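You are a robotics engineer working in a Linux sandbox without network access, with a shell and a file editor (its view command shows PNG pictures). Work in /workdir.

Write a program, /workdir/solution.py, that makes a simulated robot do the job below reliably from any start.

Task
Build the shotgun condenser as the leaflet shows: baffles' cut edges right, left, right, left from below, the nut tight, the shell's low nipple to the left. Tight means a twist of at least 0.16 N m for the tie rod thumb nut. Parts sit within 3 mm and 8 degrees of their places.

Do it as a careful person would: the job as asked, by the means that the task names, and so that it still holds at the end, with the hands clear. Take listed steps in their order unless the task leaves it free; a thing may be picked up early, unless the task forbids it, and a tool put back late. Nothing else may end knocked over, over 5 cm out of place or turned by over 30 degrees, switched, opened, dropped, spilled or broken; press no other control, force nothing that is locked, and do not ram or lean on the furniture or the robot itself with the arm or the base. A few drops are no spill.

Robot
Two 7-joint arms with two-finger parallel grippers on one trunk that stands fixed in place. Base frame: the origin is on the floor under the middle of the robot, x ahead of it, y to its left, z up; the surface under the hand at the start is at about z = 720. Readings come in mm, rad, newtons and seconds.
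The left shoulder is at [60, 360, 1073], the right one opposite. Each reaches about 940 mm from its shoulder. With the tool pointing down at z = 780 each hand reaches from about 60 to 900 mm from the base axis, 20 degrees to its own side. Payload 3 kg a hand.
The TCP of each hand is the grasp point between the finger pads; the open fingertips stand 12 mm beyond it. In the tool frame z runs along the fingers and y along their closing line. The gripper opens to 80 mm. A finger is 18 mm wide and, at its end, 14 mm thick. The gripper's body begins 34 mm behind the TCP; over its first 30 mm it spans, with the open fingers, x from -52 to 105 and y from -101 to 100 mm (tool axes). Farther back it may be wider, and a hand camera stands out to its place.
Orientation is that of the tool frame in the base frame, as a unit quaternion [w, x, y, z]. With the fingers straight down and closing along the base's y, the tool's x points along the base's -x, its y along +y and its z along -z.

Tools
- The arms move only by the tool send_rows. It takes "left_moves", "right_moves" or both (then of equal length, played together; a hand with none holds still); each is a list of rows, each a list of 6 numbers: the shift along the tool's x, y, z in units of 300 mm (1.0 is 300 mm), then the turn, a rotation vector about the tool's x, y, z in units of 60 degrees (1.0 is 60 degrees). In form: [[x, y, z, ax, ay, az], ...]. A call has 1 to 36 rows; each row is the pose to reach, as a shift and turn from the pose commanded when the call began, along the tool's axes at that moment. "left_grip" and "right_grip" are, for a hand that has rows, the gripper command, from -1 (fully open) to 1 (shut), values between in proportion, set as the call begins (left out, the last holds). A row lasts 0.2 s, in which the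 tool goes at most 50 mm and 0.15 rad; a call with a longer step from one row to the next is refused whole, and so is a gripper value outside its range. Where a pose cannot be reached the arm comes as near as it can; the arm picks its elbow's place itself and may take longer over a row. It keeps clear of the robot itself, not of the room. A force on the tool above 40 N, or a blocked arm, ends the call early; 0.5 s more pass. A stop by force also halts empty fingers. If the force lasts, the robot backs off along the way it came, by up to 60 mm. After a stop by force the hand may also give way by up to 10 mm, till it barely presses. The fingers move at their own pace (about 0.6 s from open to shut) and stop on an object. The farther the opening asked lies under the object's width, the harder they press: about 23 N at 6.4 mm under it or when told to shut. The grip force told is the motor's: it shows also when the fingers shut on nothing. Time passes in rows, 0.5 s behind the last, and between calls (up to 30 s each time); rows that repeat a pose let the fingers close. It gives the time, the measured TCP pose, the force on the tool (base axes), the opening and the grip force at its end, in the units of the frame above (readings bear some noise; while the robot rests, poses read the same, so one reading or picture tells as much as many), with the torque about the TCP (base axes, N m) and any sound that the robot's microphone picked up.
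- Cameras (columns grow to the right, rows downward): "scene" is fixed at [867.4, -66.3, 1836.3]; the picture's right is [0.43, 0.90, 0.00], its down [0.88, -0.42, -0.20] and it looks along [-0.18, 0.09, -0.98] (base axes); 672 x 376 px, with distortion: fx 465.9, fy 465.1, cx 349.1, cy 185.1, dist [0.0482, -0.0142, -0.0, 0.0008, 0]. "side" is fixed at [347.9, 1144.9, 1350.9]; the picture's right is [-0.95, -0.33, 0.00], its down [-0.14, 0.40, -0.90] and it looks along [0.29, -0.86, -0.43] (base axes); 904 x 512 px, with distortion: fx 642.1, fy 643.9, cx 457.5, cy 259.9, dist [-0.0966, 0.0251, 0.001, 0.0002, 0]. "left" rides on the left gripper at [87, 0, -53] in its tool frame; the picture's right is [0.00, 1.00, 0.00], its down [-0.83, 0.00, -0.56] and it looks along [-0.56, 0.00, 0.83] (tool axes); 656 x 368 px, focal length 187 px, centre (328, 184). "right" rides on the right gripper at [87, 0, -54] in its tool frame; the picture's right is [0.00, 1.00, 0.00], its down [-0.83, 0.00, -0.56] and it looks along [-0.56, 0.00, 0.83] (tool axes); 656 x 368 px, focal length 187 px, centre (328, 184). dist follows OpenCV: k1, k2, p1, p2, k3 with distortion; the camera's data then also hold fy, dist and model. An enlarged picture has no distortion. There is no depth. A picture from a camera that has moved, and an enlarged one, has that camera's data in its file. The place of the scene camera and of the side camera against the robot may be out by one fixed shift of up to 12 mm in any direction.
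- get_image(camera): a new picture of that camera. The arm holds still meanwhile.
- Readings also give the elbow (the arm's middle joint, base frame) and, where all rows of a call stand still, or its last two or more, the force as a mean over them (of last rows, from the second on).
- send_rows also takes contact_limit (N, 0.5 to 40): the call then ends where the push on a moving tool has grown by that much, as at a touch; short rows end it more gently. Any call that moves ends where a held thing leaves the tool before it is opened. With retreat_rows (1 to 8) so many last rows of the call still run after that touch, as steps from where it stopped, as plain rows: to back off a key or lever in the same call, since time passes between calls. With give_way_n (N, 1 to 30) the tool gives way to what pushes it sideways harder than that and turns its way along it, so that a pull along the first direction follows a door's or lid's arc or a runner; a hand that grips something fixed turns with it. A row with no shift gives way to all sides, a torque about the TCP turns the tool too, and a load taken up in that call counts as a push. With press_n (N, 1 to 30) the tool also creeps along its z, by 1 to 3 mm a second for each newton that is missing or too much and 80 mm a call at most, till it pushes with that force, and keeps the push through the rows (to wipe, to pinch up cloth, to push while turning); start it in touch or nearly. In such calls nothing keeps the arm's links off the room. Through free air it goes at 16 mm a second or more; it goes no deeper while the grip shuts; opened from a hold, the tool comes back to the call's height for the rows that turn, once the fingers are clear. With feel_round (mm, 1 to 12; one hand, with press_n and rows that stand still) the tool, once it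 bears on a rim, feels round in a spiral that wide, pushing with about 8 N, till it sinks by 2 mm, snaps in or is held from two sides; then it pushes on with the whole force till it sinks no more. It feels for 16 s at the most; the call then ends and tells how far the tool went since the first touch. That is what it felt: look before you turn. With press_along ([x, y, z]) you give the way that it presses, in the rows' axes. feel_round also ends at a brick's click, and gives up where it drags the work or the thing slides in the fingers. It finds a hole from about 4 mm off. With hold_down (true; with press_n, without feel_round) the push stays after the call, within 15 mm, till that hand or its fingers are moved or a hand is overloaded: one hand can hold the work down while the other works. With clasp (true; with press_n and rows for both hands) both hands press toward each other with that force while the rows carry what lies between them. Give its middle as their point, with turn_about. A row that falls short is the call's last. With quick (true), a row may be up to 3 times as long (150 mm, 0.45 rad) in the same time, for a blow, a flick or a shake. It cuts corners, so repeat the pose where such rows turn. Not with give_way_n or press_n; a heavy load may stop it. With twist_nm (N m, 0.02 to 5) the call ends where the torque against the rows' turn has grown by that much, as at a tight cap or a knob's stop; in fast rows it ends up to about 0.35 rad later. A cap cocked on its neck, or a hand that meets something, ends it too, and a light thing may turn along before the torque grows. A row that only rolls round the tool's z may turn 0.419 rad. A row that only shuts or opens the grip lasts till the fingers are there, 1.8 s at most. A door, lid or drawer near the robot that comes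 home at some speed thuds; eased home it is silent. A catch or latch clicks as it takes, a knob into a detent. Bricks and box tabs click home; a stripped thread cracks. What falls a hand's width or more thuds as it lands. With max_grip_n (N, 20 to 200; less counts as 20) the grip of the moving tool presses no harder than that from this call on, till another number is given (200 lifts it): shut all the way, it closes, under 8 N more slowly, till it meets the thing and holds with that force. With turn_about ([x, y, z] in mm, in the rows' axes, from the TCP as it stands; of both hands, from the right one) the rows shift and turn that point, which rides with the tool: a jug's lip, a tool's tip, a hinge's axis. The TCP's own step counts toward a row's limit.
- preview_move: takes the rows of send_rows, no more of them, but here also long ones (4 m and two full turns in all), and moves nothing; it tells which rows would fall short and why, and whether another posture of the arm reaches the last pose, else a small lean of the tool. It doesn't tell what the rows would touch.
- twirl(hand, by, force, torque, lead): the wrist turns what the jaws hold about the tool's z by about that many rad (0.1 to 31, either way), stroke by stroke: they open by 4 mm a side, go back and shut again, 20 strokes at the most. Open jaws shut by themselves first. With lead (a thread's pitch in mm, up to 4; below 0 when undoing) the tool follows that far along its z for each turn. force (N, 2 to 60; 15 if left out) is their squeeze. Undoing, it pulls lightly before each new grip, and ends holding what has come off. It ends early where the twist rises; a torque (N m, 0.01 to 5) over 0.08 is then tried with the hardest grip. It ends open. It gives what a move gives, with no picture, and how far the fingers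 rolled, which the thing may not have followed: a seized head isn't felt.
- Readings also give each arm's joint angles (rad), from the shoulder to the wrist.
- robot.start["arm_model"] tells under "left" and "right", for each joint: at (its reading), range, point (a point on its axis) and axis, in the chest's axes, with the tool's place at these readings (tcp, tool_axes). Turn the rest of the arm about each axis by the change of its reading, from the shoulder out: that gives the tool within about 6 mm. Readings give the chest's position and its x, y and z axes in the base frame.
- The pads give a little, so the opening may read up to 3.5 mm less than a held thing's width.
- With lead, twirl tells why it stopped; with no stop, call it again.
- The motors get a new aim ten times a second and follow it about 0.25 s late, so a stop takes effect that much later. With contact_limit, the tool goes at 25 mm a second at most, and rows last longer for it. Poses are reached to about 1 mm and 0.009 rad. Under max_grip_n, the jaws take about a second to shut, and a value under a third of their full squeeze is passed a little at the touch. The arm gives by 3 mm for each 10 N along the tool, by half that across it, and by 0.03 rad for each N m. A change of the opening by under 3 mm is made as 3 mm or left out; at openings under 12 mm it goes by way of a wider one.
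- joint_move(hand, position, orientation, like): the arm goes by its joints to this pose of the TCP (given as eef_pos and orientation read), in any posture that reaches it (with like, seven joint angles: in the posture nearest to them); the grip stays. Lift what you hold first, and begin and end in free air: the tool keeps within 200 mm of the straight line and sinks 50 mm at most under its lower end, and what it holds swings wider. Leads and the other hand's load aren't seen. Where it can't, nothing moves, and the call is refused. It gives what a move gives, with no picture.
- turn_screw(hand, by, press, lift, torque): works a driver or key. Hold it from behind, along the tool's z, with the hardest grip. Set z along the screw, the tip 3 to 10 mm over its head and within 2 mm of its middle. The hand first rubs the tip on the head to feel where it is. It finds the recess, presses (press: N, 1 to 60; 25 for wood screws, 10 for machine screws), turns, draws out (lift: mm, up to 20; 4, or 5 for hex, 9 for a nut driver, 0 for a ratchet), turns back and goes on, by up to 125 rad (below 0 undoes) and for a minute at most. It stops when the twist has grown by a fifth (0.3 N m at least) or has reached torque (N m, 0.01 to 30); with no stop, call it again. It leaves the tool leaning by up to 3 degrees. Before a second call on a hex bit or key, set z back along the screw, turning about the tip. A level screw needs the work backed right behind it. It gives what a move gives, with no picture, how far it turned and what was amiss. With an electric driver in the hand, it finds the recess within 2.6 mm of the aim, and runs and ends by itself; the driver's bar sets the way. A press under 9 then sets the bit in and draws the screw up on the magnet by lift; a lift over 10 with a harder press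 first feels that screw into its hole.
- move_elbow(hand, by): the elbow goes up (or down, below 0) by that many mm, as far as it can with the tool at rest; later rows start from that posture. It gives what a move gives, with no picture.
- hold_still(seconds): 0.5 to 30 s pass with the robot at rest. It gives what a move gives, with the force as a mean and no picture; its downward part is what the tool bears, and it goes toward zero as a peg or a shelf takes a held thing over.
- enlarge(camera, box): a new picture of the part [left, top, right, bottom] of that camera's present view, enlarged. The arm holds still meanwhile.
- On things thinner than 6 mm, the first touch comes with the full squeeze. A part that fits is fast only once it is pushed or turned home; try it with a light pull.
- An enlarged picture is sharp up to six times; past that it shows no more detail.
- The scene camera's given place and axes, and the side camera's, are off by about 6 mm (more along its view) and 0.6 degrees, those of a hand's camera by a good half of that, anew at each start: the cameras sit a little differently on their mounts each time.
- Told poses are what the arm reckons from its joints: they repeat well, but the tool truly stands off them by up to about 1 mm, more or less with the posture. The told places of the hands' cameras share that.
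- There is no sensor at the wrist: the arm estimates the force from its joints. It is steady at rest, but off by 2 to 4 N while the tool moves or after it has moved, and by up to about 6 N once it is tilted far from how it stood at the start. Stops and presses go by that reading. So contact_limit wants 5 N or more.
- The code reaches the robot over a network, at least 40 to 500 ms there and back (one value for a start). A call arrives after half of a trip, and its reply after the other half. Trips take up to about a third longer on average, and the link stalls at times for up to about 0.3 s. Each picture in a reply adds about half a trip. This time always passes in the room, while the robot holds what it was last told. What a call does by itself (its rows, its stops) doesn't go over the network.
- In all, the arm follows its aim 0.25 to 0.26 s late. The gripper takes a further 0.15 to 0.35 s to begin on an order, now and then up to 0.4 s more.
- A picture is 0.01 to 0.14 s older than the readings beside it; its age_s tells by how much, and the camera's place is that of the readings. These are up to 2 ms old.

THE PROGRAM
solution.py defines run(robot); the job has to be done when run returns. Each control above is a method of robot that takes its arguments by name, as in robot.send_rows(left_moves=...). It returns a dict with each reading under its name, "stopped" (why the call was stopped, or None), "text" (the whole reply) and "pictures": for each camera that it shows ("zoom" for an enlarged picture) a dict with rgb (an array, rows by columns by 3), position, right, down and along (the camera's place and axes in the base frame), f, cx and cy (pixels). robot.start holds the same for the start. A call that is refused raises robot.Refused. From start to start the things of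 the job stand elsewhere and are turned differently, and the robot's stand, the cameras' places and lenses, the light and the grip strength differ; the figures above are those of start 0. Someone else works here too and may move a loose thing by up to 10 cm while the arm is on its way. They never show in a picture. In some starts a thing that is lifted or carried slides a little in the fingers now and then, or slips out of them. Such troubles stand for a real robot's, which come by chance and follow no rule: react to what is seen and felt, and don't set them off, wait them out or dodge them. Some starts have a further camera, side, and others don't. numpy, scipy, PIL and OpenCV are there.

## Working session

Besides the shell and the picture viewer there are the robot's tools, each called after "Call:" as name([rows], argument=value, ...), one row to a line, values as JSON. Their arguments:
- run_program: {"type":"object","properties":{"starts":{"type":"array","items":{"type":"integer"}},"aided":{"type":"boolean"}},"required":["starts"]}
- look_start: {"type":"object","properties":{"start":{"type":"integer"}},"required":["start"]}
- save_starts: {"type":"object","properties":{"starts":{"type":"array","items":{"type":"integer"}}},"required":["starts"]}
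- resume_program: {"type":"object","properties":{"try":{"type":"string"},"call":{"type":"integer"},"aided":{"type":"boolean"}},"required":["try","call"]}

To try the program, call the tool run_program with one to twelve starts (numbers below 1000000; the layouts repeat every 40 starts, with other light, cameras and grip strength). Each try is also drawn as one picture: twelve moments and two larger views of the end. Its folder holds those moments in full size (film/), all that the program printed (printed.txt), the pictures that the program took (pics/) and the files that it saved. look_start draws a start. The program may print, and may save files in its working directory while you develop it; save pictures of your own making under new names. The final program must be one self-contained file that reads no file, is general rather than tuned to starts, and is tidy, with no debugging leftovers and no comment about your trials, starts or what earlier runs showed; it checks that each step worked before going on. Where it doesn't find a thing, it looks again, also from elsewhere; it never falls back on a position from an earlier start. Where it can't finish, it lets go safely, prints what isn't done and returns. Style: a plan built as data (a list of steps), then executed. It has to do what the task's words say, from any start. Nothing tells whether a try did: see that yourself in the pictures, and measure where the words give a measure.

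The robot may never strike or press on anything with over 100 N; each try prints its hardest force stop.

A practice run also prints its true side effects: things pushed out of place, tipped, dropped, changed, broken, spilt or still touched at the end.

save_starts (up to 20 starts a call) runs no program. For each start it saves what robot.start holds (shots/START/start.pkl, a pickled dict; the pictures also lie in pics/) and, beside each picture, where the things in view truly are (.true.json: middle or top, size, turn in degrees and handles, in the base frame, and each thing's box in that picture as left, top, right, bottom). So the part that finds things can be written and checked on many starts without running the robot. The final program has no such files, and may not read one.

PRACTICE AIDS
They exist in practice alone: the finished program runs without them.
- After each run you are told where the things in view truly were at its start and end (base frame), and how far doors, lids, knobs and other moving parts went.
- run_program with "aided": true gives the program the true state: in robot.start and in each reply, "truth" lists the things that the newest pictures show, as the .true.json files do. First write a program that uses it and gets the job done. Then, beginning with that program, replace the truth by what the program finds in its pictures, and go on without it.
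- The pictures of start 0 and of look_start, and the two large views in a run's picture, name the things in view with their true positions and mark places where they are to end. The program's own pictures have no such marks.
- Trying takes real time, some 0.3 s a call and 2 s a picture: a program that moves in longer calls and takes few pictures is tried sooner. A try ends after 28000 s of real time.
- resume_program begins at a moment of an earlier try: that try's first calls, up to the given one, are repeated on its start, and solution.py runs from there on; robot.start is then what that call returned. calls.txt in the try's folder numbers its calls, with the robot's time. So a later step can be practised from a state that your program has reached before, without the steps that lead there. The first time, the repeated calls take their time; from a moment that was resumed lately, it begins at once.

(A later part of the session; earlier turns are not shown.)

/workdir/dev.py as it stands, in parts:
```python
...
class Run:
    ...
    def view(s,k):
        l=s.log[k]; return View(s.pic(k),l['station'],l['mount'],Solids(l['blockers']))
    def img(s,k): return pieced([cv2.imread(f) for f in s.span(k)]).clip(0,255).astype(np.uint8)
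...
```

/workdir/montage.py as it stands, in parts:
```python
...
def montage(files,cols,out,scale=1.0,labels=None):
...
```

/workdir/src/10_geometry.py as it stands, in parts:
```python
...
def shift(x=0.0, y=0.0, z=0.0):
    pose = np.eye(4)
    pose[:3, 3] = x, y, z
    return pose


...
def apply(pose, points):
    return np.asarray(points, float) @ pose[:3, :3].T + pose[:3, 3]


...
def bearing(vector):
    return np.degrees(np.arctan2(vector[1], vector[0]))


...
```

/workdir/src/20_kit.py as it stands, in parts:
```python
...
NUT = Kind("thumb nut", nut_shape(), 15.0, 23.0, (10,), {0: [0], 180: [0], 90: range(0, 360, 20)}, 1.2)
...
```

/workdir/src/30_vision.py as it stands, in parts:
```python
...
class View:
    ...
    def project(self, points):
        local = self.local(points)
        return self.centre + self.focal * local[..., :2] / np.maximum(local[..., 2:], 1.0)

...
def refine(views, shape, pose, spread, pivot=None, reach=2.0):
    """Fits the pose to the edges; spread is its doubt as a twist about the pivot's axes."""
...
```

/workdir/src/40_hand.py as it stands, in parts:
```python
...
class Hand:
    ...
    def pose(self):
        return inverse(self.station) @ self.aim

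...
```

```bash
cd /workdir && cp -r src bak/src_013; cat > nn.sh <<'EOF'
#!/bin/bash
# nn.sh run from to
grep -v -e TILES -e ' base ' -e ' wall ' -e ' fits ' runs/$1/notes.txt | awk -v a="$2" -v b="$3" 'index($0,"STEP " a){p=1} b!="" && index($0,"STEP " b){p=0} p' | cut -c1-${4:-190}
EOF
chmod +x nn.sh; ./nn.sh 013_start0 "spacer 5" "" 230
```

```text
 373.0 c298 p96 STEP spacer 5
 373.0 c298 p96 choose 15.26 left [-5.1 432.7 -12.0 0.0 -0.0 0.0] pick [-90.00 -0.00 0.00] hold [0.00 3.00 17.00] 0 open 26.4 drop [-0.00 -0.00 0.00] [0.00 0.00 140.50] seat 0
 378.6 c300 p97 confirm spacer 0.86 [-5.1 432.7 -12.0 0.0 -0.0 0.0] -> [-7.0 432.0 -11.1 0.0 -0.0 0.0]
 378.6 c300 p97 choose 12.35 left [-7.0 432.0 -11.1 0.0 -0.0 0.0] pick [-90.00 -0.00 0.00] hold [0.00 3.00 14.00] 0 open 26.4 drop [-0.00 -0.00 0.00] [0.00 0.00 140.50] seat 0
 383.1 c302 p97 gap 14.1 23.0
 386.3 c303 p97 STOP send_rows stopped in row 13 (left hand): the held thing left the tool; the comma
 386.3 c303 p97 MISHAP stopped in row 13 (left hand): the held thing left the tool; the commanded pose is now the measured one
 390.5 c308 p99 leads spacer [0] [(0.55, [-7, 375, 23]), (0.51, [-6, 373, 23]), (0.49, [-7, 296, 20]), (0.47, [-8, 223, 23]), (0.45, [-1, 297, 8]), (0.4, [-8, 222, 24])]
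 390.5 c309 p100 confirm spacer 0.53 [-7.1 375.2 16.0 -0.0 0.0 -0.0] -> [3.3 371.6 7.0 -92.4 50.8 92.4]
 390.5 c310 p101 confirm spacer 0.58 [-5.9 372.7 16.0 0.0 0.0 0.0] -> [1.3 370.6 7.0 -90.0 53.0 90.0]
 390.5 c311 p102 confirm spacer 0.43 [-6.6 296.3 12.0 0.0 -0.0 0.0] -> [0.1 293.0 7.0 -72.6 67.1 72.6]
 390.5 c312 p103 confirm spacer 0.42 [-8.2 222.6 16.0 0.0 -0.0 0.0] -> [-5.1 222.9 16.0 0.0 -0.0 0.0]
 390.5 c312 p103 leads spacer [90] [(0.53, [-2, 377, 7]), (0.51, [-130, 490, -5]), (0.47, [-6, 297, 23]), (0.46, [-2, 300, 7]), (0.45, [71, 305, 23]), (0.44, [-6, 376, 19]), (0.42, [75, 364, 23])]
 390.5 c313 p104 confirm spacer 0.54 [2.6 371.0 7.0 -96.0 47.1 96.0] -> [2.0 371.1 7.0 -91.1 52.0 91.1]
 390.5 c314 p105 confirm spacer 0.67 [-137.4 489.3 -5.0 -6.2 89.8 6.2] -> [-137.8 493.0 -5.0 -4.4 89.9 4.4]
 390.5 c314 p105 choose 140.98 left [-137.8 493.0 -5.0 -4.4 89.9 4.4] pick [6.00 28.00 0.00] hold [-10.50 0.00 15.60] -62 open 26.4 drop [-30.00 -44.00 0.00] [-123.00 228.80 2.20] upright 18
 412.9 c316 p106 confirm spacer 0.9 [-137.8 493.0 -5.0 -4.4 89.9 4.4] -> [-139.1 492.5 -3.6 -4.6 89.9 4.6]
 417.0 c318 p106 gap 13.9 22.4
 422.2 c320 p107 miss [0.62 -0.55 158.58] [1.56 -0.09 0.71]
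 424.0 c321 p107 STOP send_rows stopped in row 4 (left hand): the held thing left the tool; the comman
 424.0 c321 p107 MISHAP stopped in row 4 (left hand): the held thing left the tool; the commanded pose is now the measured one
 428.8 c326 p109 leads spacer [0] [(0.94, [-55, 187, 7]), (0.94, [-55, 187, 8]), (0.57, [-1, 217, 8]), (0.53, [-1, 134, 7]), (0.48, [-11, 214, 23]), (0.47, [-9, 294, 20]), (0.45, [-8, 140, 20])]
 428.8 c327 p110 confirm spacer 0.92 [-55.1 186.9 -0.0 0.0 -0.0 0.0] -> [-55.1 187.1 0.0 0.0 -0.0 0.0]
 428.8 c327 p110 choose 7.6 left [-55.1 187.1 0.0 0.0 -0.0 0.0] pick [-15.00 0.00 0.00] hold [0.00 0.00 17.00] 0 open 26.4 drop [0.00 -0.00 0.00] [0.00 0.00 140.50] seat 0
 434.2 c329 p111 confirm spacer 0.92 [-55.1 187.1 0.0 0.0 -0.0 0.0] -> [-55.8 188.0 0.1 0.0 -0.0 -0.0]
 438.1 c331 p111 gap 14.6 22.7
 441.7 c335 p112 miss [0.03 -0.51 7.89] [0.10 0.20 -0.25]
 445.3 c336 p112 lowered -0.0 [0.8, 0.2, 0.7]
 445.3 c339 p113 before release [-0.05 0.34 -0.20] [0.02 -0.23 0.51]
 448.8 c344 p114 seat 0.80[-0.2 0.0 -0.5 -0.1 -0.7 0.0] 0.80[-0.2 -0.0 -0.5 -0.1 -0.7 0.0]
 448.8 c344 p114 STEP tube sheet
 448.8 c344 p114 choose 2.18 right [-58.7 -190.3 12.1 0.0 -0.0 -0.6] pick [29.00 0.00 -0.00] hold [0.00 0.00 8.00] 0 open 61.7 drop [30.00 -0.00 0.00] [0.00 0.00 133.00] seat 0
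 456.9 c347 p115 confirm tube sheet 0.93 [-58.7 -190.3 12.1 0.0 -0.0 -0.6] -> [-59.1 -189.4 11.6 -0.0 -0.0 -0.0]
 461.8 c349 p115 gap 49.1 23.0
 465.2 c353 p116 twist 0.83 0.75
 465.2 c353 p116 miss [-0.85 -0.09 11.37] [0.36 0.03 0.08]
 467.8 c357 p117 twist 0.84 -1.59
 467.8 c357 p117 miss [0.18 -0.57 -0.08] [0.05 0.22 0.14]
 472.8 c358 p117 lowered -0.32 [-1.2, -1.3, 3.7]
 472.8 c361 p118 before release [-0.02 0.33 -0.47] [-0.18 -0.21 0.05]
 477.2 c366 p119 seat 0.92[-0.0 0.5 -0.7 -0.0 -0.1 0.6] 0.92[-0.0 0.5 -0.7 -0.0 -0.1 0.6]
 477.2 c366 p119 STEP thumb nut on the rod
 477.2 c366 p119 choose 5.16 right [-151.7 -308.8 -0.0 -0.0 -0.0 0.0] pick [0.00 0.00 -0.00] hold [0.00 0.00 17.00] 0 open 35.0 drop [30.00 -0.00 0.00] [0.00 0.00 144.50] seat 0
 482.5 c368 p120 confirm thumb nut 0.87 [-151.7 -308.8 -0.0 -0.0 -0.0 0.0] -> [-151.7 -308.5 -0.7 -0.0 0.0 -0.0]
 486.3 c370 p120 gap 22.1 23.4
 490.3 c374 p121 miss [1.40 -0.58 6.58] [-0.11 0.30 -0.37]
 492.6 c378 p122 miss [-0.20 -0.83 -0.12] [0.11 -0.33 0.16]
 495.9 c379 p122 lowered 0.0 [-1.0, -1.6, -1.7]
 495.9 c382 p123 before release [-0.28 0.01 -0.78] [-0.15 0.11 0.15]
 499.9 c387 p124 seat 0.77[-0.5 0.0 -0.2 -0.3 0.0 0.0] 0.77[-0.4 0.0 -0.2 -0.2 0.0 0.0]
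 499.9 c387 p124 STEP thumb nut tight
 566.5 c393 p125 twirl [0.1 -0.3 155.8 -134.6 -118.8 0.0] 34.9 ['fingers rolled: 17.802', 'strokes: 7']
 632.6 c395 p125 twirl [0.1 -0.4 154.1 135.6 118.2 -1.7] 34.9 ['fingers rolled: 17.802', 'strokes: 7']
 700.4 c397 p125 STOP twirl the twist at the wrist rose to the torque asked for
 700.4 c397 p125 twirl [0.3 -0.7 156.1 94.4 153.0 0.5] 34.9 ['fingers rolled: 10.926', 'strokes: 9', 'stopped: the twist at the wrist rose to the torque asked for']
 712.1 c400 p125 roll 0.25 59.67 21.9 23.1 [0.02, -0.03, 0.33] None
 715.5 c403 p126 NUTPIC start
 716.9 c404 p126 Mz0 [-0.2, -0.12, 0.09]
 717.9 c405 p126 STOP send_rows stopped in row 3 (right hand): the torque grew by the amount asked; th
 717.9 c405 p126 roll 0.16 0.22 21.9 22.5 [-0.08, -0.15, 0.13] stopped in row 3 (right hand): the torque grew by the amount asked; the commanded pose is now the measured one
 719.1 c406 p126 Mz [-0.05, -0.13, 0.11]
 721.1 c409 p127 NUTPIC 0.16
 722.5 c410 p127 Mz0 [0.09, -0.06, 0.05]
 730.3 c411 p127 roll 0.35 39.65 22.3 22.8 [-0.1, -0.14, 0.11] None
 731.5 c412 p127 Mz [-0.1, -0.15, 0.1]
 734.5 c415 p128 NUTPIC 0.35
 735.9 c416 p128 Mz0 [-0.14, -0.02, -0.07]
 743.3 c417 p128 roll 0.6 40.09 22.3 22.9 [-0.08, 0.06, 0.19] None
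 744.5 c418 p128 Mz [-0.08, 0.06, 0.14]
 747.5 c421 p129 NUTPIC 0.6
 748.8 c422 p129 Mz0 [0.03, -0.18, 0.08]
 755.4 c423 p129 roll 2.0 40.03 22.3 23.3 [-0.22, -0.1, 0.1] None
 756.6 c424 p129 Mz [-0.17, -0.14, 0.06]
 759.9 c427 p130 NUTPIC 2.0
 762.3 c432 p131 seat 0.74[-0.2 -0.1 -0.1 -0.3 -0.2 0.0] 0.74[-0.1 -0.1 -0.2 -0.3 -0.2 0.0]
 762.3 c432 p131 MISHAP the nut is not tight on the tube sheet
 796.0 c439 p132 STOP twirl the twist at the wrist rose to the torque asked for
 796.0 c439 p132 twirl [-0.2 0.1 156.8 -23.2 -178.4 -0.4] 35.0 ['fingers rolled: 3.229', 'strokes: 4', 'stopped: the twist at the wrist rose to the torque asked for']
 807.6 c442 p132 roll 0.25 59.68 21.8 23.1 [-0.06, -0.13, 0.03] None
 810.3 c447 p133 seat 0.68[0.3 -0.2 -0.3 0.0 -0.2 -0.0] 0.68[0.3 -0.2 -0.3 0.0 -0.2 -0.0]
 810.3 c447 p133 MISHAP the nut is not tight on the tube sheet
 876.9 c454 p134 twirl [-0.9 -0.6 156.9 135.3 118.7 -0.4] 34.9 ['fingers rolled: 14.661', 'strokes: 6']
 951.1 c456 p134 twirl [-0.1 -0.3 156.2 -141.6 110.6 -0.2] 35.0 ['fingers rolled: 12.2', 'strokes: 8']
1016.4 c458 p134 twirl [0.0 0.2 157.5 134.9 118.7 -0.6] 35.0 ['fingers rolled: 14.661', 'strokes: 6']
1031.4 c461 p134 roll 0.25 59.94 21.9 23.2 [-0.18, -0.12, 0.1] None
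1034.0 c466 p135 seat 0.70[-0.1 -0.1 -0.1 0.1 -0.0 0.0] 0.70[-0.1 -0.1 -0.1 0.1 -0.0 0.0]
1034.0 c466 p135 MISHAP the nut is not tight on the tube sheet
1076.3 c473 p136 STOP twirl the twist at the wrist rose to the torque asked for
1076.3 c473 p136 twirl [-0.1 0.2 156.8 -55.4 171.1 0.3] 35.2 ['fingers rolled: 2.356', 'strokes: 5', 'stopped: the twist at the wrist rose to the torque asked for']
1080.4 c476 p136 STOP send_rows stopped in row 6 (right hand): the torque grew by the amount asked; th
1080.4 c476 p136 roll 0.25 8.8 21.8 23.0 [-0.22, 0.0, 0.03] stopped in row 6 (right hand): the torque grew by the amount asked; the commanded pose is now the measured one
1082.8 c481 p137 seat 0.77[0.2 -0.0 -0.6 -0.4 -0.3 0.0] 0.78[0.2 -0.0 -0.6 -0.4 -0.3 -0.0]
1082.8 c481 p137 STEP shell, low nipple left
1082.8 c481 p137 choose 12.61 right [96.1 -261.3 -0.2 -0.0 0.0 101.3] pick [101.00 -0.00 0.00] hold [0.00 0.00 99.00] 0 open 66.4 drop [-0.00 -0.00 0.00] [0.00 0.00 36.00] seat 0
1090.6 c483 p138 confirm shell 0.59 [96.1 -261.3 -0.2 -0.0 0.0 101.3] -> [95.9 -259.8 -0.1 0.0 0.0 101.8]
1090.6 c483 p138 MISHAP the shell is no longer where it was
1098.1 c486 p139 leads shell [0] [(0.53, [95, -260, 51])]
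1098.1 c487 p140 confirm shell 0.52 [95.1 -260.0 -0.1 -0.0 -0.0 -0.0] -> [96.4 -260.3 -0.2 -0.0 -0.0 101.3]
1098.1 c487 p140 leads shell [90] [(0.47, [235, -125, 15])]
1098.1 c488 p141 confirm shell 0.25 [212.6 -78.7 15.0 49.8 79.6 -49.8] -> [212.3 -81.7 14.8 94.6 -23.3 66.9]
1110.0 c490 p142 leads shell [0] [(0.81, [95, -262, 51]), (0.73, [95, -260, 51]), (0.56, [96, -263, 52])]
1110.0 c491 p143 confirm shell 0.8 [95.5 -261.7 -0.1 0.0 0.0 -0.0] -> [95.5 -260.5 -0.4 0.0 0.0 -159.6]
1110.0 c491 p143 choose 13.8 right [95.5 -260.5 -0.4 0.0 0.0 -159.6] pick [5.00 0.00 0.00] hold [0.00 0.00 99.00] 0 open 66.4 drop [165.00 -0.00 0.00] [0.00 0.00 36.00] seat 0
1118.5 c493 p144 confirm shell 0.81 [95.5 -260.5 -0.4 0.0 0.0 -159.6] -> [96.1 -259.6 -0.4 -0.0 -0.0 101.4]
1118.5 c493 p144 choose 12.61 right [96.1 -259.6 -0.4 -0.0 -0.0 101.4] pick [101.00 -0.00 -0.00] hold [0.00 0.00 99.00] 0 open 66.4 drop [-0.00 -0.00 0.00] [0.00 0.00 36.00] seat 0
1127.8 c495 p145 confirm shell 0.62 [96.1 -259.6 -0.4 -0.0 -0.0 101.4] -> [95.7 -259.9 -0.2 -0.0 -0.0 101.9]
1134.0 c497 p145 gap 54.4 22.6
1139.2 c501 p146 miss [-0.11 -1.15 16.37] [-0.53 0.53 0.56]
1141.6 c505 p147 miss [0.21 0.85 0.90] [-0.01 -0.22 -0.40]
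1156.0 c507 p147 SHORT [-0.4 -0.3 134.0 0.2 179.7 0.5] [0.4 0.3 136.9 0.3 179.5 0.5] 0 [0.279, 0.637, 0.138, 1.693, -0.115, 0.81, 0.476]
1156.0 c507 p147 lowered 0.36 [1.4, 1.6, 2.8]
1156.0 c509 p148 before release [0.25 0.24 0.19] [0.13 -0.04 -0.12]
1160.5 c513 p149 seat 0.84[-0.0 -0.1 -0.3 -0.1 0.3 -0.5] 0.84[-0.0 -0.1 -0.3 -0.1 0.3 -0.5]
1160.5 c513 p149 STEP cone
1160.5 c513 p149 choose 3.92 right [-70.0 -350.7 0.0 0.0 0.0 0.0] pick [-15.00 -0.00 0.00] hold [0.00 0.00 64.00] 0 open 34.6 drop [30.00 -0.00 0.00] [0.00 0.00 123.30] seat 0
1165.3 c515 p150 confirm cone 0.89 [-70.0 -350.7 0.0 0.0 0.0 0.0] -> [-69.8 -350.4 -1.0 0.0 0.0 0.0]
1169.4 c517 p150 gap 21.9 23.3
1173.5 c521 p151 miss [0.67 -0.28 9.66] [-0.11 -0.06 -0.30]
1179.8 c522 p151 SHORT [0.3 -0.1 185.4 -46.6 173.8 0.4] [-0.0 0.1 188.6 -46.8 173.8 0.3] 0 [0.222, 0.567, 0.209, 1.67, -0.141, 0.92, -0.037]
1179.8 c522 p151 lowered 0.68 [-0.4, -0.1, 2.9]
1179.8 c525 p152 before release [-0.14 -0.04 0.02] [-0.12 0.03 0.22]
1184.4 c530 p153 seat 0.83[-0.3 0.1 -0.1 -0.1 -0.0 -0.0] 0.83[-0.3 0.1 -0.1 -0.1 -0.0 -0.0]
```

```bash
cd /workdir && for s in 1 4 5 10 16 23; do echo "== $s"; ./nn.sh 013_start$s "thumb nut tight" "shell" 150 | grep -v -e 'STOP' -e NUTPIC -e STEP | sed -e 's/stopped in row \([0-9]*\).*/stop@\1/' -e 's/the twist at the wrist rose.*/ROSE/'; done
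```

```text
== 1
 628.5 c410 p134 twirl [0.5 -1.1 154.2 -139.3 -113.2 0.4] 35.2 ['fingers rolled: 17.977', 'strokes: 7']
 693.6 c412 p134 twirl [0.6 -0.8 155.0 -139.2 -113.4 0.2] 35.2 ['fingers rolled: 17.977', 'strokes: 7']
 713.8 c414 p134 twirl [0.6 -1.0 155.2 131.0 123.5 -0.2] 36.0 ['fingers rolled: 1.571', 'strokes: 3', 'stopped: it turns too hard, or the strokes slip
 720.4 c417 p134 roll 0.25 2.02 21.6 20.1 [-0.06, -0.23, 0.07] stop@3
 724.1 c421 p135 Mz0 [0.09, -0.13, 0.14]
 726.2 c422 p135 roll 0.16 2.48 21.6 19.6 [0.18, -0.06, 0.0] stop@6
 727.5 c423 p135 Mz [0.11, -0.06, 0.07]
 731.3 c427 p136 Mz0 [0.04, -0.05, -0.05]
 732.5 c428 p136 roll 0.35 1.59 21.6 19.8 [0.15, -0.28, 0.04] stop@3
 733.8 c429 p136 Mz [0.09, -0.26, 0.09]
 737.5 c433 p137 Mz0 [0.02, -0.06, 0.04]
 746.9 c434 p137 roll 0.6 39.92 22.0 20.1 [0.14, 0.09, 0.14] None
 748.2 c435 p137 Mz [0.14, 0.08, 0.12]
 752.9 c439 p138 Mz0 [0.27, -0.1, 0.26]
 759.6 c440 p138 roll 2.0 39.65 22.4 19.6 [-0.01, -0.13, 0.32] None
 760.9 c441 p138 Mz [-0.01, -0.16, 0.3]
 794.3 c445 p139 STRIP ['fingers rolled: 6.004', 'strokes: 4']
 808.2 c450 p140 roll 0.25 39.7 22.4 20.5 [0.1, -0.23, 0.3] None
 811.0 c455 p141 seat 0.71[-0.1 0.2 -0.6 -0.1 -0.4 0.0] 0.71[-0.1 0.2 -0.6 -0.1 -0.4 -0.0]
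== 4
 862.2 c560 p168 twirl [-0.2 0.0 154.4 -140.0 -112.2 -0.6] 35.3 ['fingers rolled: 17.977', 'strokes: 7']
 927.3 c562 p168 twirl [-0.4 0.5 154.9 -139.6 -113.7 0.2] 34.8 ['fingers rolled: 17.977', 'strokes: 7']
 955.6 c564 p168 twirl [-0.3 0.0 156.1 -115.0 138.1 -0.2] 34.8 ['fingers rolled: 2.775', 'strokes: 4', 'stopped: ROSE
 960.6 c567 p168 roll 0.25 9.68 21.9 20.8 [-0.05, -0.24, -0.02] stop@6
 964.2 c571 p169 Mz0 [0.09, -0.13, 0.04]
 968.5 c572 p169 roll 0.16 6.98 21.9 21.5 [0.12, -0.22, -0.1] stop@13
 969.7 c573 p169 Mz [0.15, -0.23, -0.04]
 973.1 c577 p170 Mz0 [0.08, -0.07, 0.12]
 980.5 c578 p170 roll 0.35 39.77 21.9 20.8 [0.1, -0.04, 0.25] None
 981.7 c579 p170 Mz [0.13, 0.0, 0.18]
 986.1 c583 p171 Mz0 [-0.02, -0.2, 0.03]
 993.5 c584 p171 roll 0.6 40.12 21.9 21.5 [0.05, 0.09, 0.08] None
 994.7 c585 p171 Mz [0.07, 0.09, 0.03]
 999.5 c589 p172 Mz0 [-0.12, -0.14, 0.0]
1006.1 c590 p172 roll 2.0 39.8 21.9 21.3 [0.13, -0.08, -0.1] None
1007.3 c591 p172 Mz [0.12, -0.03, -0.11]
1013.1 c599 p174 seat 0.70[-0.2 -0.2 -0.1 -0.3 -0.6 -0.0] 0.71[-0.1 -0.2 -0.2 -0.3 -0.6 -0.0]
== 5
 570.4 c379 p114 twirl [-0.1 -0.7 153.4 -135.5 -117.5 -0.4] 35.1 ['fingers rolled: 17.802', 'strokes: 7']
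 637.4 c381 p114 twirl [0.2 0.5 152.6 -135.4 -118.3 0.5] 34.9 ['fingers rolled: 17.802', 'strokes: 7']
 696.7 c383 p114 twirl [0.2 -0.2 154.7 -152.0 95.4 -0.1] 34.6 ['fingers rolled: 7.749', 'strokes: 7', 'stopped: ROSE
 702.5 c386 p114 roll 0.25 1.51 21.6 37.8 [0.07, 0.25, -0.2] stop@3
 706.0 c390 p115 Mz0 [0.16, 0.25, -0.01]
 707.1 c391 p115 roll 0.16 0.05 21.6 38.3 [0.26, 0.31, -0.1] stop@3
 708.4 c392 p115 Mz [0.09, 0.3, 0.01]
 712.1 c396 p116 Mz0 [0.17, 0.22, -0.02]
 713.6 c397 p116 roll 0.35 2.42 21.6 38.0 [0.0, 0.13, 0.0] stop@3
 714.8 c398 p116 Mz [0.14, 0.06, -0.03]
 719.0 c402 p117 Mz0 [0.06, -0.06, -0.01]
 729.2 c403 p117 roll 0.6 39.71 21.6 38.1 [0.11, -0.17, 0.03] None
 730.5 c404 p117 Mz [0.28, -0.12, -0.04]
 735.0 c408 p118 Mz0 [0.2, 0.18, -0.05]
 741.7 c409 p118 roll 2.0 39.66 21.6 37.7 [0.17, 0.0, 0.22] None
 743.0 c410 p118 Mz [0.11, 0.04, 0.17]
 748.8 c418 p120 seat 0.73[-0.1 -0.2 -0.3 -0.1 -0.3 0.0] 0.73[-0.1 -0.2 -0.3 -0.1 -0.3 0.0]
== 10
 619.8 c396 p120 twirl [0.2 0.1 153.2 -141.5 -110.7 -0.3] 35.3 ['fingers rolled: 17.977', 'strokes: 7']
 686.5 c398 p120 twirl [0.4 0.3 154.4 141.3 111.2 0.1] 35.0 ['fingers rolled: 17.977', 'strokes: 7']
 717.8 c400 p120 twirl [0.1 -0.4 155.1 22.9 -178.4 -0.3] 34.7 ['fingers rolled: 3.211', 'strokes: 4', 'stopped: ROSE
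 723.7 c403 p120 roll 0.25 17.18 21.8 23.0 [-0.15, 0.11, -0.04] stop@10
 728.0 c407 p121 Mz0 [-0.26, 0.08, -0.08]
 735.7 c408 p121 roll 0.16 14.15 21.8 23.1 [-0.04, 0.04, -0.02] stop@23
 737.1 c409 p121 Mz [0.0, 0.05, -0.02]
 741.2 c413 p122 Mz0 [-0.05, 0.05, -0.14]
 746.0 c414 p122 roll 0.35 16.98 21.8 22.9 [-0.16, -0.01, -0.02] stop@14
 747.3 c415 p122 Mz [-0.17, 0.02, -0.01]
 751.8 c419 p123 Mz0 [-0.2, -0.19, -0.04]
 759.4 c420 p123 roll 0.6 39.68 22.1 23.1 [0.05, 0.13, 0.05] None
 760.7 c421 p123 Mz [0.05, 0.13, 0.02]
 765.7 c425 p124 Mz0 [-0.24, 0.14, -0.1]
 772.4 c426 p124 roll 2.0 39.94 22.1 23.3 [-0.26, -0.05, -0.12] None
 773.7 c427 p124 Mz [-0.3, -0.05, -0.15]
 807.4 c431 p125 STRIP ['fingers rolled: 6.004', 'strokes: 4']
 820.4 c436 p126 roll 0.25 39.73 22.1 23.0 [-0.34, 0.03, 0.07] None
 823.2 c441 p127 seat 0.74[-0.1 -0.1 -0.3 0.3 -0.2 -0.0] 0.74[-0.1 -0.1 -0.3 0.3 -0.2 -0.0]
== 16
 686.4 c409 p123 twirl [0.3 0.6 152.8 -125.0 -128.8 -0.0] 35.1 ['fingers rolled: 17.628', 'strokes: 7']
 751.7 c411 p123 twirl [0.2 -0.4 153.7 125.7 128.6 -1.2] 35.4 ['fingers rolled: 17.628', 'strokes: 7']
 796.0 c413 p123 twirl [-0.4 0.4 155.6 81.8 160.0 -0.5] 34.8 ['fingers rolled: 7.505', 'strokes: 5', 'stopped: ROSE
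 803.5 c416 p123 roll 0.25 17.1 21.6 27.4 [-0.28, 0.09, -0.32] stop@9
 807.3 c420 p124 Mz0 [-0.27, 0.04, -0.1]
 808.3 c421 p124 roll 0.16 0.33 22.1 27.3 [-0.24, 0.13, -0.17] stop@3
 809.6 c422 p124 Mz [-0.33, 0.15, -0.13]
 813.2 c426 p125 Mz0 [-0.33, 0.07, -0.09]
 818.7 c427 p125 roll 0.35 19.83 21.6 27.0 [-0.2, 0.05, -0.07] stop@16
 820.1 c428 p125 Mz [-0.09, 0.03, -0.09]
 824.1 c432 p126 Mz0 [-0.23, -0.01, -0.1]
 831.9 c433 p126 roll 0.6 39.64 22.1 26.9 [0.02, 0.22, 0.01] None
 833.2 c434 p126 Mz [-0.02, 0.24, -0.03]
 838.3 c438 p127 Mz0 [0.1, 0.1, -0.23]
 844.9 c439 p127 roll 2.0 39.83 22.1 26.7 [-0.32, 0.18, -0.22] None
 846.2 c440 p127 Mz [-0.22, 0.21, -0.33]
 851.8 c448 p129 seat 0.72[-0.4 -0.0 0.3 0.2 -0.1 0.0] 0.72[-0.4 -0.0 0.3 0.2 -0.1 0.0]
== 23
 627.0 c399 p123 twirl [1.3 0.2 155.5 164.3 -70.9 3.0] 35.0 ['fingers rolled: 19.199', 'strokes: 7']
 698.7 c402 p123 twirl [-0.3 1.0 156.7 163.9 -73.0 2.5] 35.2 ['fingers rolled: 19.199', 'strokes: 7']
 763.2 c405 p123 twirl [0.3 0.2 160.4 162.2 74.1 2.7] 34.4 ['fingers rolled: 11.188', 'strokes: 7', 'stopped: ROSE
 770.9 c408 p123 roll 0.25 12.85 21.6 40.5 [-0.06, -0.02, 0.06] stop@8
 774.8 c412 p124 Mz0 [0.06, -0.05, 0.06]
 776.1 c413 p124 roll 0.16 1.09 21.8 40.5 [-0.1, -0.28, 0.24] stop@3
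 777.4 c414 p124 Mz [-0.03, -0.23, 0.2]
 780.9 c418 p125 Mz0 [0.01, -0.17, 0.19]
 792.0 c419 p125 roll 0.35 39.66 22.0 41.5 [0.02, 0.04, 0.23] None
 793.3 c420 p125 Mz [0.03, 0.09, 0.17]
 798.0 c424 p126 Mz0 [0.22, 0.0, 0.11]
 806.2 c425 p126 roll 0.6 39.46 22.0 40.6 [-0.18, 0.15, 0.23] None
 807.5 c426 p126 Mz [-0.14, 0.05, 0.16]
 811.9 c430 p127 Mz0 [0.12, -0.12, 0.13]
 818.5 c431 p127 roll 2.0 39.77 22.0 41.1 [-0.08, 0.1, 0.27] None
 819.8 c432 p127 Mz [-0.11, 0.24, 0.12]
 825.6 c440 p129 seat 0.73[-0.0 0.0 -0.1 0.0 -0.4 -0.0] 0.74[-0.0 0.0 -0.2 0.0 -0.4 0.0]
```

```bash
cd /workdir && cat montage.py ov.py | head -50; grep -n "NUTPIC" runs/013_start*/notes.txt | awk '{print $1,$3,$4,$5,$6}' | sed 's/notes.txt:[0-9]*://' | tr '\n' ';'
```

```text
import sys,cv2,numpy as np
def montage(files,cols,out,scale=1.0,labels=None):
    ims=[cv2.imread(f) if isinstance(f,str) else f for f in files]
    h=max(i.shape[0] for i in ims); w=max(i.shape[1] for i in ims)
    rows=(len(ims)+cols-1)//cols
    M=np.zeros((rows*h,cols*w,3),np.uint8)
    for k,i in enumerate(ims):
        r,c=divmod(k,cols); M[r*h:r*h+i.shape[0],c*w:c*w+i.shape[1]]=i
        if labels: cv2.putText(M,str(labels[k]),(c*w+4,r*h+18),0,0.6,(0,0,255),2)
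    if scale!=1: M=cv2.resize(M,None,fx=scale,fy=scale,interpolation=cv2.INTER_AREA if scale<1 else cv2.INTER_CUBIC)
    cv2.imwrite(out,M)
from dev import *
KINDS={k.name:k for k in (TUBE,SPACER,BAFFLE,SHEET,NUT,SHELL,CONE)}
def sheet(r,ks,cols=2,k=1.25,crop=None,draw=True):
    ims=[]
    for i in ks:
        v=r.view(i); im=cv2.resize(r.img(i),None,fx=k,fy=k,interpolation=cv2.INTER_CUBIC if k>1 else cv2.INTER_AREA); e=r.log[i]['extra']
        if draw and 'prior' in e: overlay(im,v,KINDS[e['held'][0]].shape,e['prior'],(0,255,0),k)
        if draw and 'held' in e: overlay(im,v,KINDS[e['held'][0]].shape,e['held'][1],(0,0,255),k)
        if draw and 'assembly' in e:
            v.blockers=None; overlay(im,v,BASE,e['assembly'],(255,0,0),k)
        if crop: im=im[:,int(crop[0]*k):int(crop[1]*k)]
        ims.append(im)
    montage(ims,cols,'v/a.png',labels=[f"{i} {r.log[i]['tag']}" for i in ks])
if __name__=='__main__':
    a=sys.argv; sheet(Run(a[1]),eval(a[2]),int(a[3]) if len(a)>3 else 2,float(a[4]) if len(a)>4 else 1.25,eval(a[5]) if len(a)>5 else None, len(a)<7)
runs/013_start0/ c403 p126 NUTPIC start;runs/013_start0/ c409 p127 NUTPIC 0.16;runs/013_start0/ c415 p128 NUTPIC 0.35;runs/013_start0/ c421 p129 NUTPIC 0.6;runs/013_start0/ c427 p130 NUTPIC 2.0;runs/013_start1/ c420 p135 NUTPIC start;runs/013_start1/ c426 p136 NUTPIC 0.16;runs/013_start1/ c432 p137 NUTPIC 0.35;runs/013_start1/ c438 p138 NUTPIC 0.6;runs/013_start1/ c444 p139 NUTPIC 2.0;runs/013_start1/ c448 p140 NUTPIC strip;runs/013_start10/ c406 p121 NUTPIC start;runs/013_start10/ c412 p122 NUTPIC 0.16;runs/013_start10/ c418 p123 NUTPIC 0.35;runs/013_start10/ c424 p124 NUTPIC 0.6;runs/013_start10/ c430 p125 NUTPIC 2.0;runs/013_start10/ c434 p126 NUTPIC strip;runs/013_start16/ c419 p124 NUTPIC start;runs/013_start16/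 c425 p125 NUTPIC 0.16;runs/013_start16/ c431 p126 NUTPIC 0.35;runs/013_start16/ c437 p127 NUTPIC 0.6;runs/013_start16/ c443 p128 NUTPIC 2.0;runs/013_start23/ c411 p124 NUTPIC start;runs/013_start23/ c417 p125 NUTPIC 0.16;runs/013_start23/ c423 p126 NUTPIC 0.35;runs/013_start23/ c429 p127 NUTPIC 0.6;runs/013_start23/ c435 p128 NUTPIC 2.0;runs/013_start4/ c570 p169 NUTPIC start;runs/013_start4/ c576 p170 NUTPIC 0.16;runs/013_start4/ c582 p171 NUTPIC 0.35;runs/013_start4/ c588 p172 NUTPIC 0.6;runs/013_start4/1010.7 p173 NUTPIC 2.0 ;runs/013_start5/ c389 p115 NUTPIC start;runs/013_start5/ c395 p116 NUTPIC 0.16;runs/013_start5/ c401 p117 NUTPIC 0.35;runs/013_start5/ c407 p118 NUTPIC 0.6;runs/013_start5/ c413 p119 NUTPIC 2.0;
```

```bash
cd /workdir && cat > t13.py <<'EOF'
from dev import *
# rectified top views of the nut, and its flute phase
rows=[];labels=[]
for s,ks in ((0,range(126,131)),(1,range(135,141)),(4,range(169,174)),(5,range(115,120)),(10,range(121,127)),(16,range(124,129)),(23,range(124,129))):
    r=Run(f'runs/013_start{s}'); out=[]
    for k in ks:
        v=r.view(k); pose=refine([v],NUT.shape,shift(z=139),(1,1,1,0.3,0.3,0),reach=1.5)
        # unrolled side wall, facing the camera
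        b=bearing(v.eye-pose[:3,3]); b0=b if k==ks[0] else b0
        a=np.radians(np.linspace(b0-70,b0+70,280)); z=np.linspace(16,4,60)
        P=np.stack([11.7*np.cos(a)[None]+0*z[:,None],11.7*np.sin(a)[None]+0*z[:,None],z[:,None]+0*a[None]],-1)
        px=v.project(apply(pose,P.reshape(-1,3))).reshape(60,280,2).astype(np.float32)
        im=cv2.remap(r.img(k),px,None,cv2.INTER_CUBIC); out.append(im)
        g=im[15:45,40:240].astype(float).mean((0,2)); g-=cv2.GaussianBlur(g[None],(0,0),15)[0]
        ph=[(abs((g*np.exp(1j*n*a[40:240])).sum()),n) for n in range(10,41)]
        c=(g*np.exp(1j*24*a[40:240])).sum()
        print(s,k,max(ph)[1],'phase deg %.1f amp %.0f'%(np.degrees(np.angle(c))/24,abs(c)))
    while len(out)<6: out.append(out[0]*0)
    rows.append(np.vstack(out))
montage(rows,4,'v/a.png')
EOF
python3 t13.py | tr '\n' ';'
```

```text
0 126 20 phase deg 6.1 amp 99;0 127 21 phase deg 5.8 amp 120;0 128 21 phase deg 5.3 amp 101;0 129 20 phase deg 2.7 amp 92;0 130 20 phase deg 1.9 amp 78;1 135 22 phase deg 4.0 amp 129;1 136 22 phase deg 4.2 amp 165;1 137 22 phase deg 4.5 amp 136;1 138 22 phase deg 0.9 amp 197;1 139 22 phase deg -0.6 amp 189;1 140 22 phase deg -2.5 amp 181;4 169 18 phase deg -0.9 amp 162;4 170 18 phase deg -1.1 amp 152;4 171 21 phase deg -3.2 amp 148;4 172 21 phase deg -3.8 amp 164;4 173 21 phase deg -6.6 amp 177;5 115 17 phase deg 2.9 amp 68;5 116 17 phase deg 2.3 amp 68;5 117 21 phase deg 0.9 amp 60;5 118 21 phase deg 3.3 amp 92;5 119 17 phase deg 3.4 amp 80;10 121 17 phase deg 4.5 amp 55;10 122 17 phase deg 4.2 amp 82;10 123 17 phase deg 2.6 amp 125;10 124 17 phase deg 2.6 amp 130;10 125 17 phase deg 2.3 amp 82;10 126 21 phase deg -2.7 amp 162;16 124 17 phase deg -0.4 amp 136;16 125 17 phase deg -0.5 amp 126;16 126 17 phase deg -1.0 amp 131;16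 127 21 phase deg 5.1 amp 155;16 128 21 phase deg 4.6 amp 129;23 124 17 phase deg -2.4 amp 192;23 125 17 phase deg -2.3 amp 195;23 126 17 phase deg 0.1 amp 178;23 127 17 phase deg -2.5 amp 214;23 128 17 phase deg -4.0 amp 188;
```

View /workdir/v/a.png

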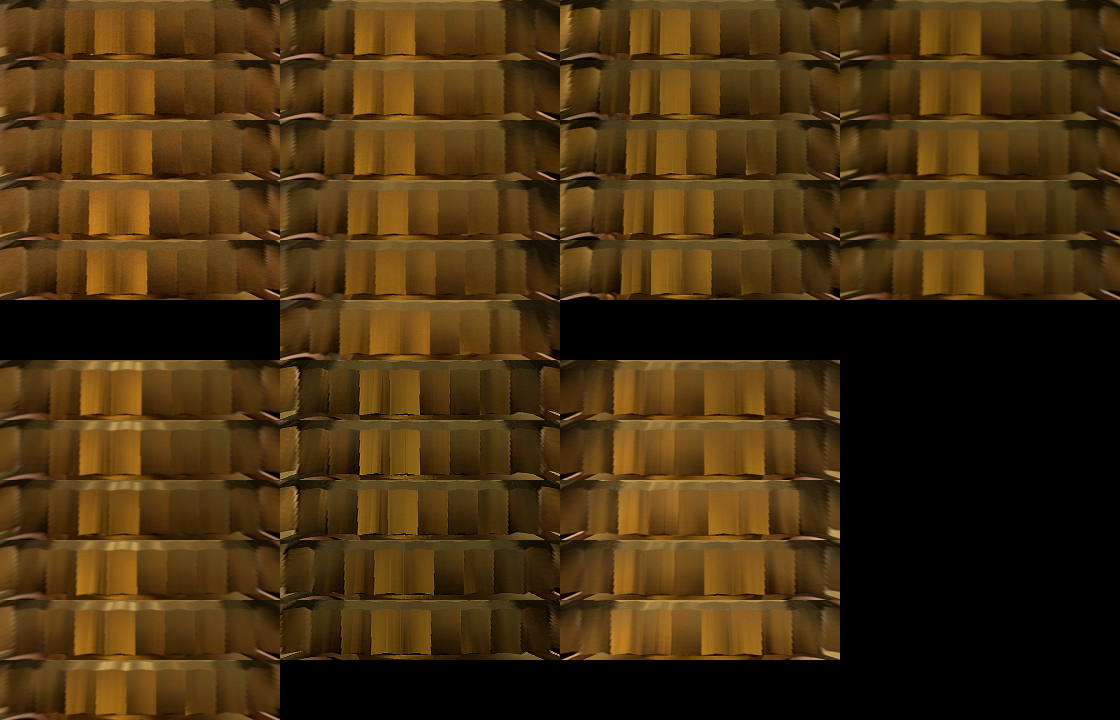

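View /workdir/runs/013_start8/film.png

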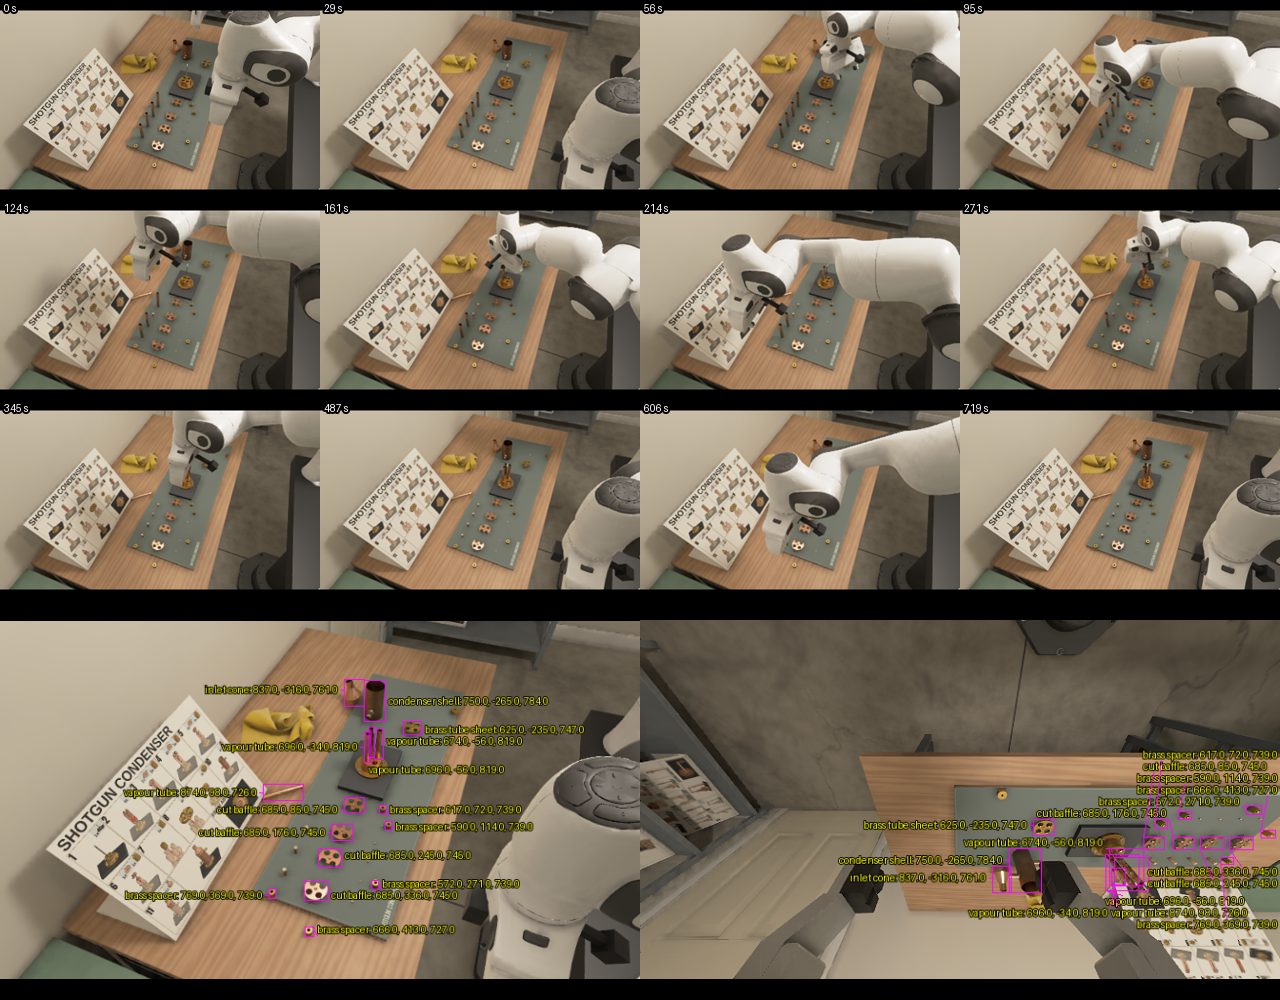

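```bash
cd /workdir && ./nn.sh 013_start8 "tube 1" "" 210 | head -48; grep -h SOUND runs/013_*/notes.txt | cut -d' ' -f4- | sed 's/^.*SOUND//' | sort | uniq -c
```

```text
  77.6 c58 p39 STEP tube 1
  77.6 c58 p39 choose 8.72 left [80.2 240.1 -0.1 -0.0 -0.0 -0.0] pick [-15.00 0.00 -0.00] hold [0.00 0.00 101.00] 0 open 24.7 drop [-120.00 -0.00 0.00] [11.00 11.00 36.00] seat 0
  95.4 c60 p40 confirm tube 0.86 [80.2 240.1 -0.1 -0.0 -0.0 -0.0] -> [79.9 240.0 0.2 -0.0 0.0 -0.0]
 101.0 c62 p40 gap 11.7 34.4
 103.8 c63 p40 INJECT tube 1 175.31 [68.09 232.67 227.05]
 105.4 c64 p40 MISHAP injected drop
 110.0 c68 p41 confirm tube 0.12 [80.0 240.0 0.0 0.0 0.0 0.0] -> [76.4 241.7 12.0 0.0 -0.0 0.0]
 110.0 c69 p42 leads tube [0] [(0.94, [-13, 227, 51]), (0.84, [79, 180, 51]), (0.76, [78, 299, 58]), (0.66, [4, 227, 51]), (0.61, [3, 270, 51]), (0.56, [-13, 152, 51])]
 110.0 c70 p43 confirm tube 0.54 [-13.0 227.3 -0.0 -0.0 -0.0 0.0] -> [-12.7 227.3 0.0 -0.0 0.0 -0.0]
 110.0 c71 p44 confirm tube 0.57 [4.1 227.3 -0.0 -0.0 -0.0 -0.0] -> [-12.7 227.3 0.0 -0.0 -0.0 0.0]
 110.0 c72 p45 confirm tube 0.31 [3.3 270.1 -0.0 0.0 0.0 -0.0] -> [3.5 270.2 0.0 -0.0 -0.0 0.0]
 110.0 c73 p46 confirm tube 0.33 [-12.5 151.9 -0.0 0.0 -0.0 0.0] -> [-12.1 152.1 -0.0 0.0 -0.0 -0.0]
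 110.0 c73 p46 leads tube [90] [(0.49, [176, 148, 6])]
 110.0 c74 p47 confirm tube 0.43 [136.4 115.4 6.2 -31.0 86.1 31.0] -> [142.7 114.5 6.2 -33.7 85.3 33.7]
 127.9 c76 p48 confirm tube 0.15 [80.0 240.0 0.0 0.0 0.0 0.0] -> [76.9 243.2 6.0 0.0 -0.0 0.0]
 127.9 c77 p49 leads tube [0] [(0.84, [78, 303, 57]), (0.82, [78, 362, 57]), (0.52, [78, 190, 51]), (0.43, [76, 309, 51])]
 127.9 c78 p50 confirm tube 0.8 [77.6 189.6 -0.0 -0.0 -0.0 0.0] -> [78.1 188.1 6.0 0.0 -0.0 0.0]
 127.9 c78 p50 choose -4.66 left [80.2 180.0 -0.1 0.0 -0.0 0.0] pick [-60.00 0.00 0.00] hold [0.00 0.00 101.00] 0 open 24.7 drop [-120.00 -0.00 0.00] [11.00 11.00 36.00] seat 0
 139.8 c80 p51 confirm tube 0.8 [80.2 180.0 -0.1 0.0 -0.0 0.0] -> [80.1 180.1 0.0 0.0 -0.0 0.0]
 145.1 c82 p51 gap 12.1 34.8
 149.8 c86 p52 miss [-0.48 -0.88 109.93] [-0.10 0.16 0.20]
 155.0 c90 p53 miss [-0.64 -0.25 0.20] [-0.10 0.17 -0.35]
 161.1 c91 p53 lowered 0.05 [-1.3, 1.8, 5.2]
 161.1 c94 p54 before release [0.43 0.19 0.35] [0.07 -0.10 0.17]
 167.2 c99 p55 seat 0.87[0.2 0.2 0.2 -0.2 -0.1 -0.0] 0.87[0.2 0.2 0.2 -0.2 -0.1 -0.0]
 167.2 c99 p55 STEP tube 2
 167.2 c99 p55 choose 13.66 left [78.1 188.1 6.0 0.0 -0.0 0.0] pick [-15.00 0.00 0.00] hold [0.00 0.00 101.00] 0 open 24.7 drop [-60.00 -0.00 0.00] [11.00 -11.00 36.00] seat 0
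 181.2 c101 p56 confirm tube 0.12 [78.1 188.1 6.0 0.0 -0.0 0.0] -> [71.7 185.2 12.0 0.0 -0.0 0.0]
 181.2 c101 p56 MISHAP the tube is no longer where it was
 186.0 c104 p57 confirm tube 0.15 [80.0 180.0 0.0 0.0 0.0 0.0] -> [77.3 182.2 12.0 0.0 -0.0 -0.0]
 186.0 c105 p58 confirm tube 0.14 [80.0 240.0 0.0 0.0 0.0 0.0] -> [77.8 239.7 12.0 -0.0 0.0 0.0]
 186.0 c106 p59 leads tube [0] [(0.8, [78, 298, 58]), (0.76, [79, 299, 51]), (0.59, [-10, 215, 51]), (0.54, [-10, 140, 51])]
 186.0 c107 p60 confirm tube 0.34 [-10.0 215.5 -0.0 -0.0 -0.0 -0.0] -> [-9.9 215.5 0.0 -0.0 -0.0 0.0]
 186.0 c108 p61 confirm tube 0.31 [-10.1 140.1 -0.0 0.0 0.0 -0.0] -> [-9.8 140.2 -0.0 0.0 0.0 0.0]
 186.0 c108 p61 leads tube [90] [(0.41, [181, 148, 6])]
 186.0 c109 p62 confirm tube 0.46 [143.2 112.9 6.2 -33.7 85.3 33.7] -> [144.3 111.7 6.2 -36.4 84.6 36.4]
 202.2 c111 p63 confirm tube 0.09 [80.0 180.0 0.0 0.0 0.0 0.0] -> [81.0 184.4 6.0 -0.0 0.0 0.0]
 202.2 c112 p64 confirm tube 0.14 [80.0 240.0 0.0 0.0 0.0 0.0] -> [34.2 224.2 12.2 -18.6 88.6 18.6]
 202.2 c113 p65 leads tube [0] []
 202.2 c113 p65 leads tube [90] [(0.57, [16, 95, 12]), (0.56, [180, 161, 6]), (0.42, [177, 140, 6])]
 202.2 c114 p66 confirm tube 0.54 [-35.3 95.2 12.1 -0.1 90.0 0.1] -> [-35.7 94.8 12.2 -0.1 90.0 0.1]
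 202.2 c115 p67 confirm tube 0.58 [140.9 127.2 6.1 -32.3 85.7 32.3] -> [145.5 121.4 6.2 -35.6 84.8 35.6]
 202.2 c116 p68 confirm tube 0.42 [129.8 118.6 6.2 -19.3 88.5 19.3] -> [132.5 106.2 6.2 -39.4 83.6 39.4]
 217.2 c118 p69 confirm tube 0.08 [80.0 180.0 0.0 0.0 0.0 0.0] -> [81.7 180.7 6.0 -0.0 -0.0 0.0]
 217.2 c119 p70 confirm tube 0.02 [80.0 240.0 0.0 0.0 0.0 0.0] -> [68.9 240.3 12.0 0.0 -0.0 -0.0]
 217.2 c123 p74 leads tube [0] [(0.81, [76, 298, 57]), (0.75, [76, 357, 57]), (0.59, [-23, 224, 52]), (0.53, [-105, 172, 51]), (0.5, [70, 295, 51]), (0.5, [-119, 288, 51]), (0.48, [-85, 141, 51]), (0.45, [-44, 
 217.2 c124 p75 confirm tube 0.45 [-19.1 225.4 1.1 1.8 -4.1 -0.0] -> [-19.7 226.0 0.5 2.0 -4.0 6.5]
 217.2 c125 p76 confirm tube 0.4 [-105.2 172.2 -0.0 -0.0 0.0 -0.0] -> [-105.0 172.4 0.0 -0.0 0.0 0.0]
```

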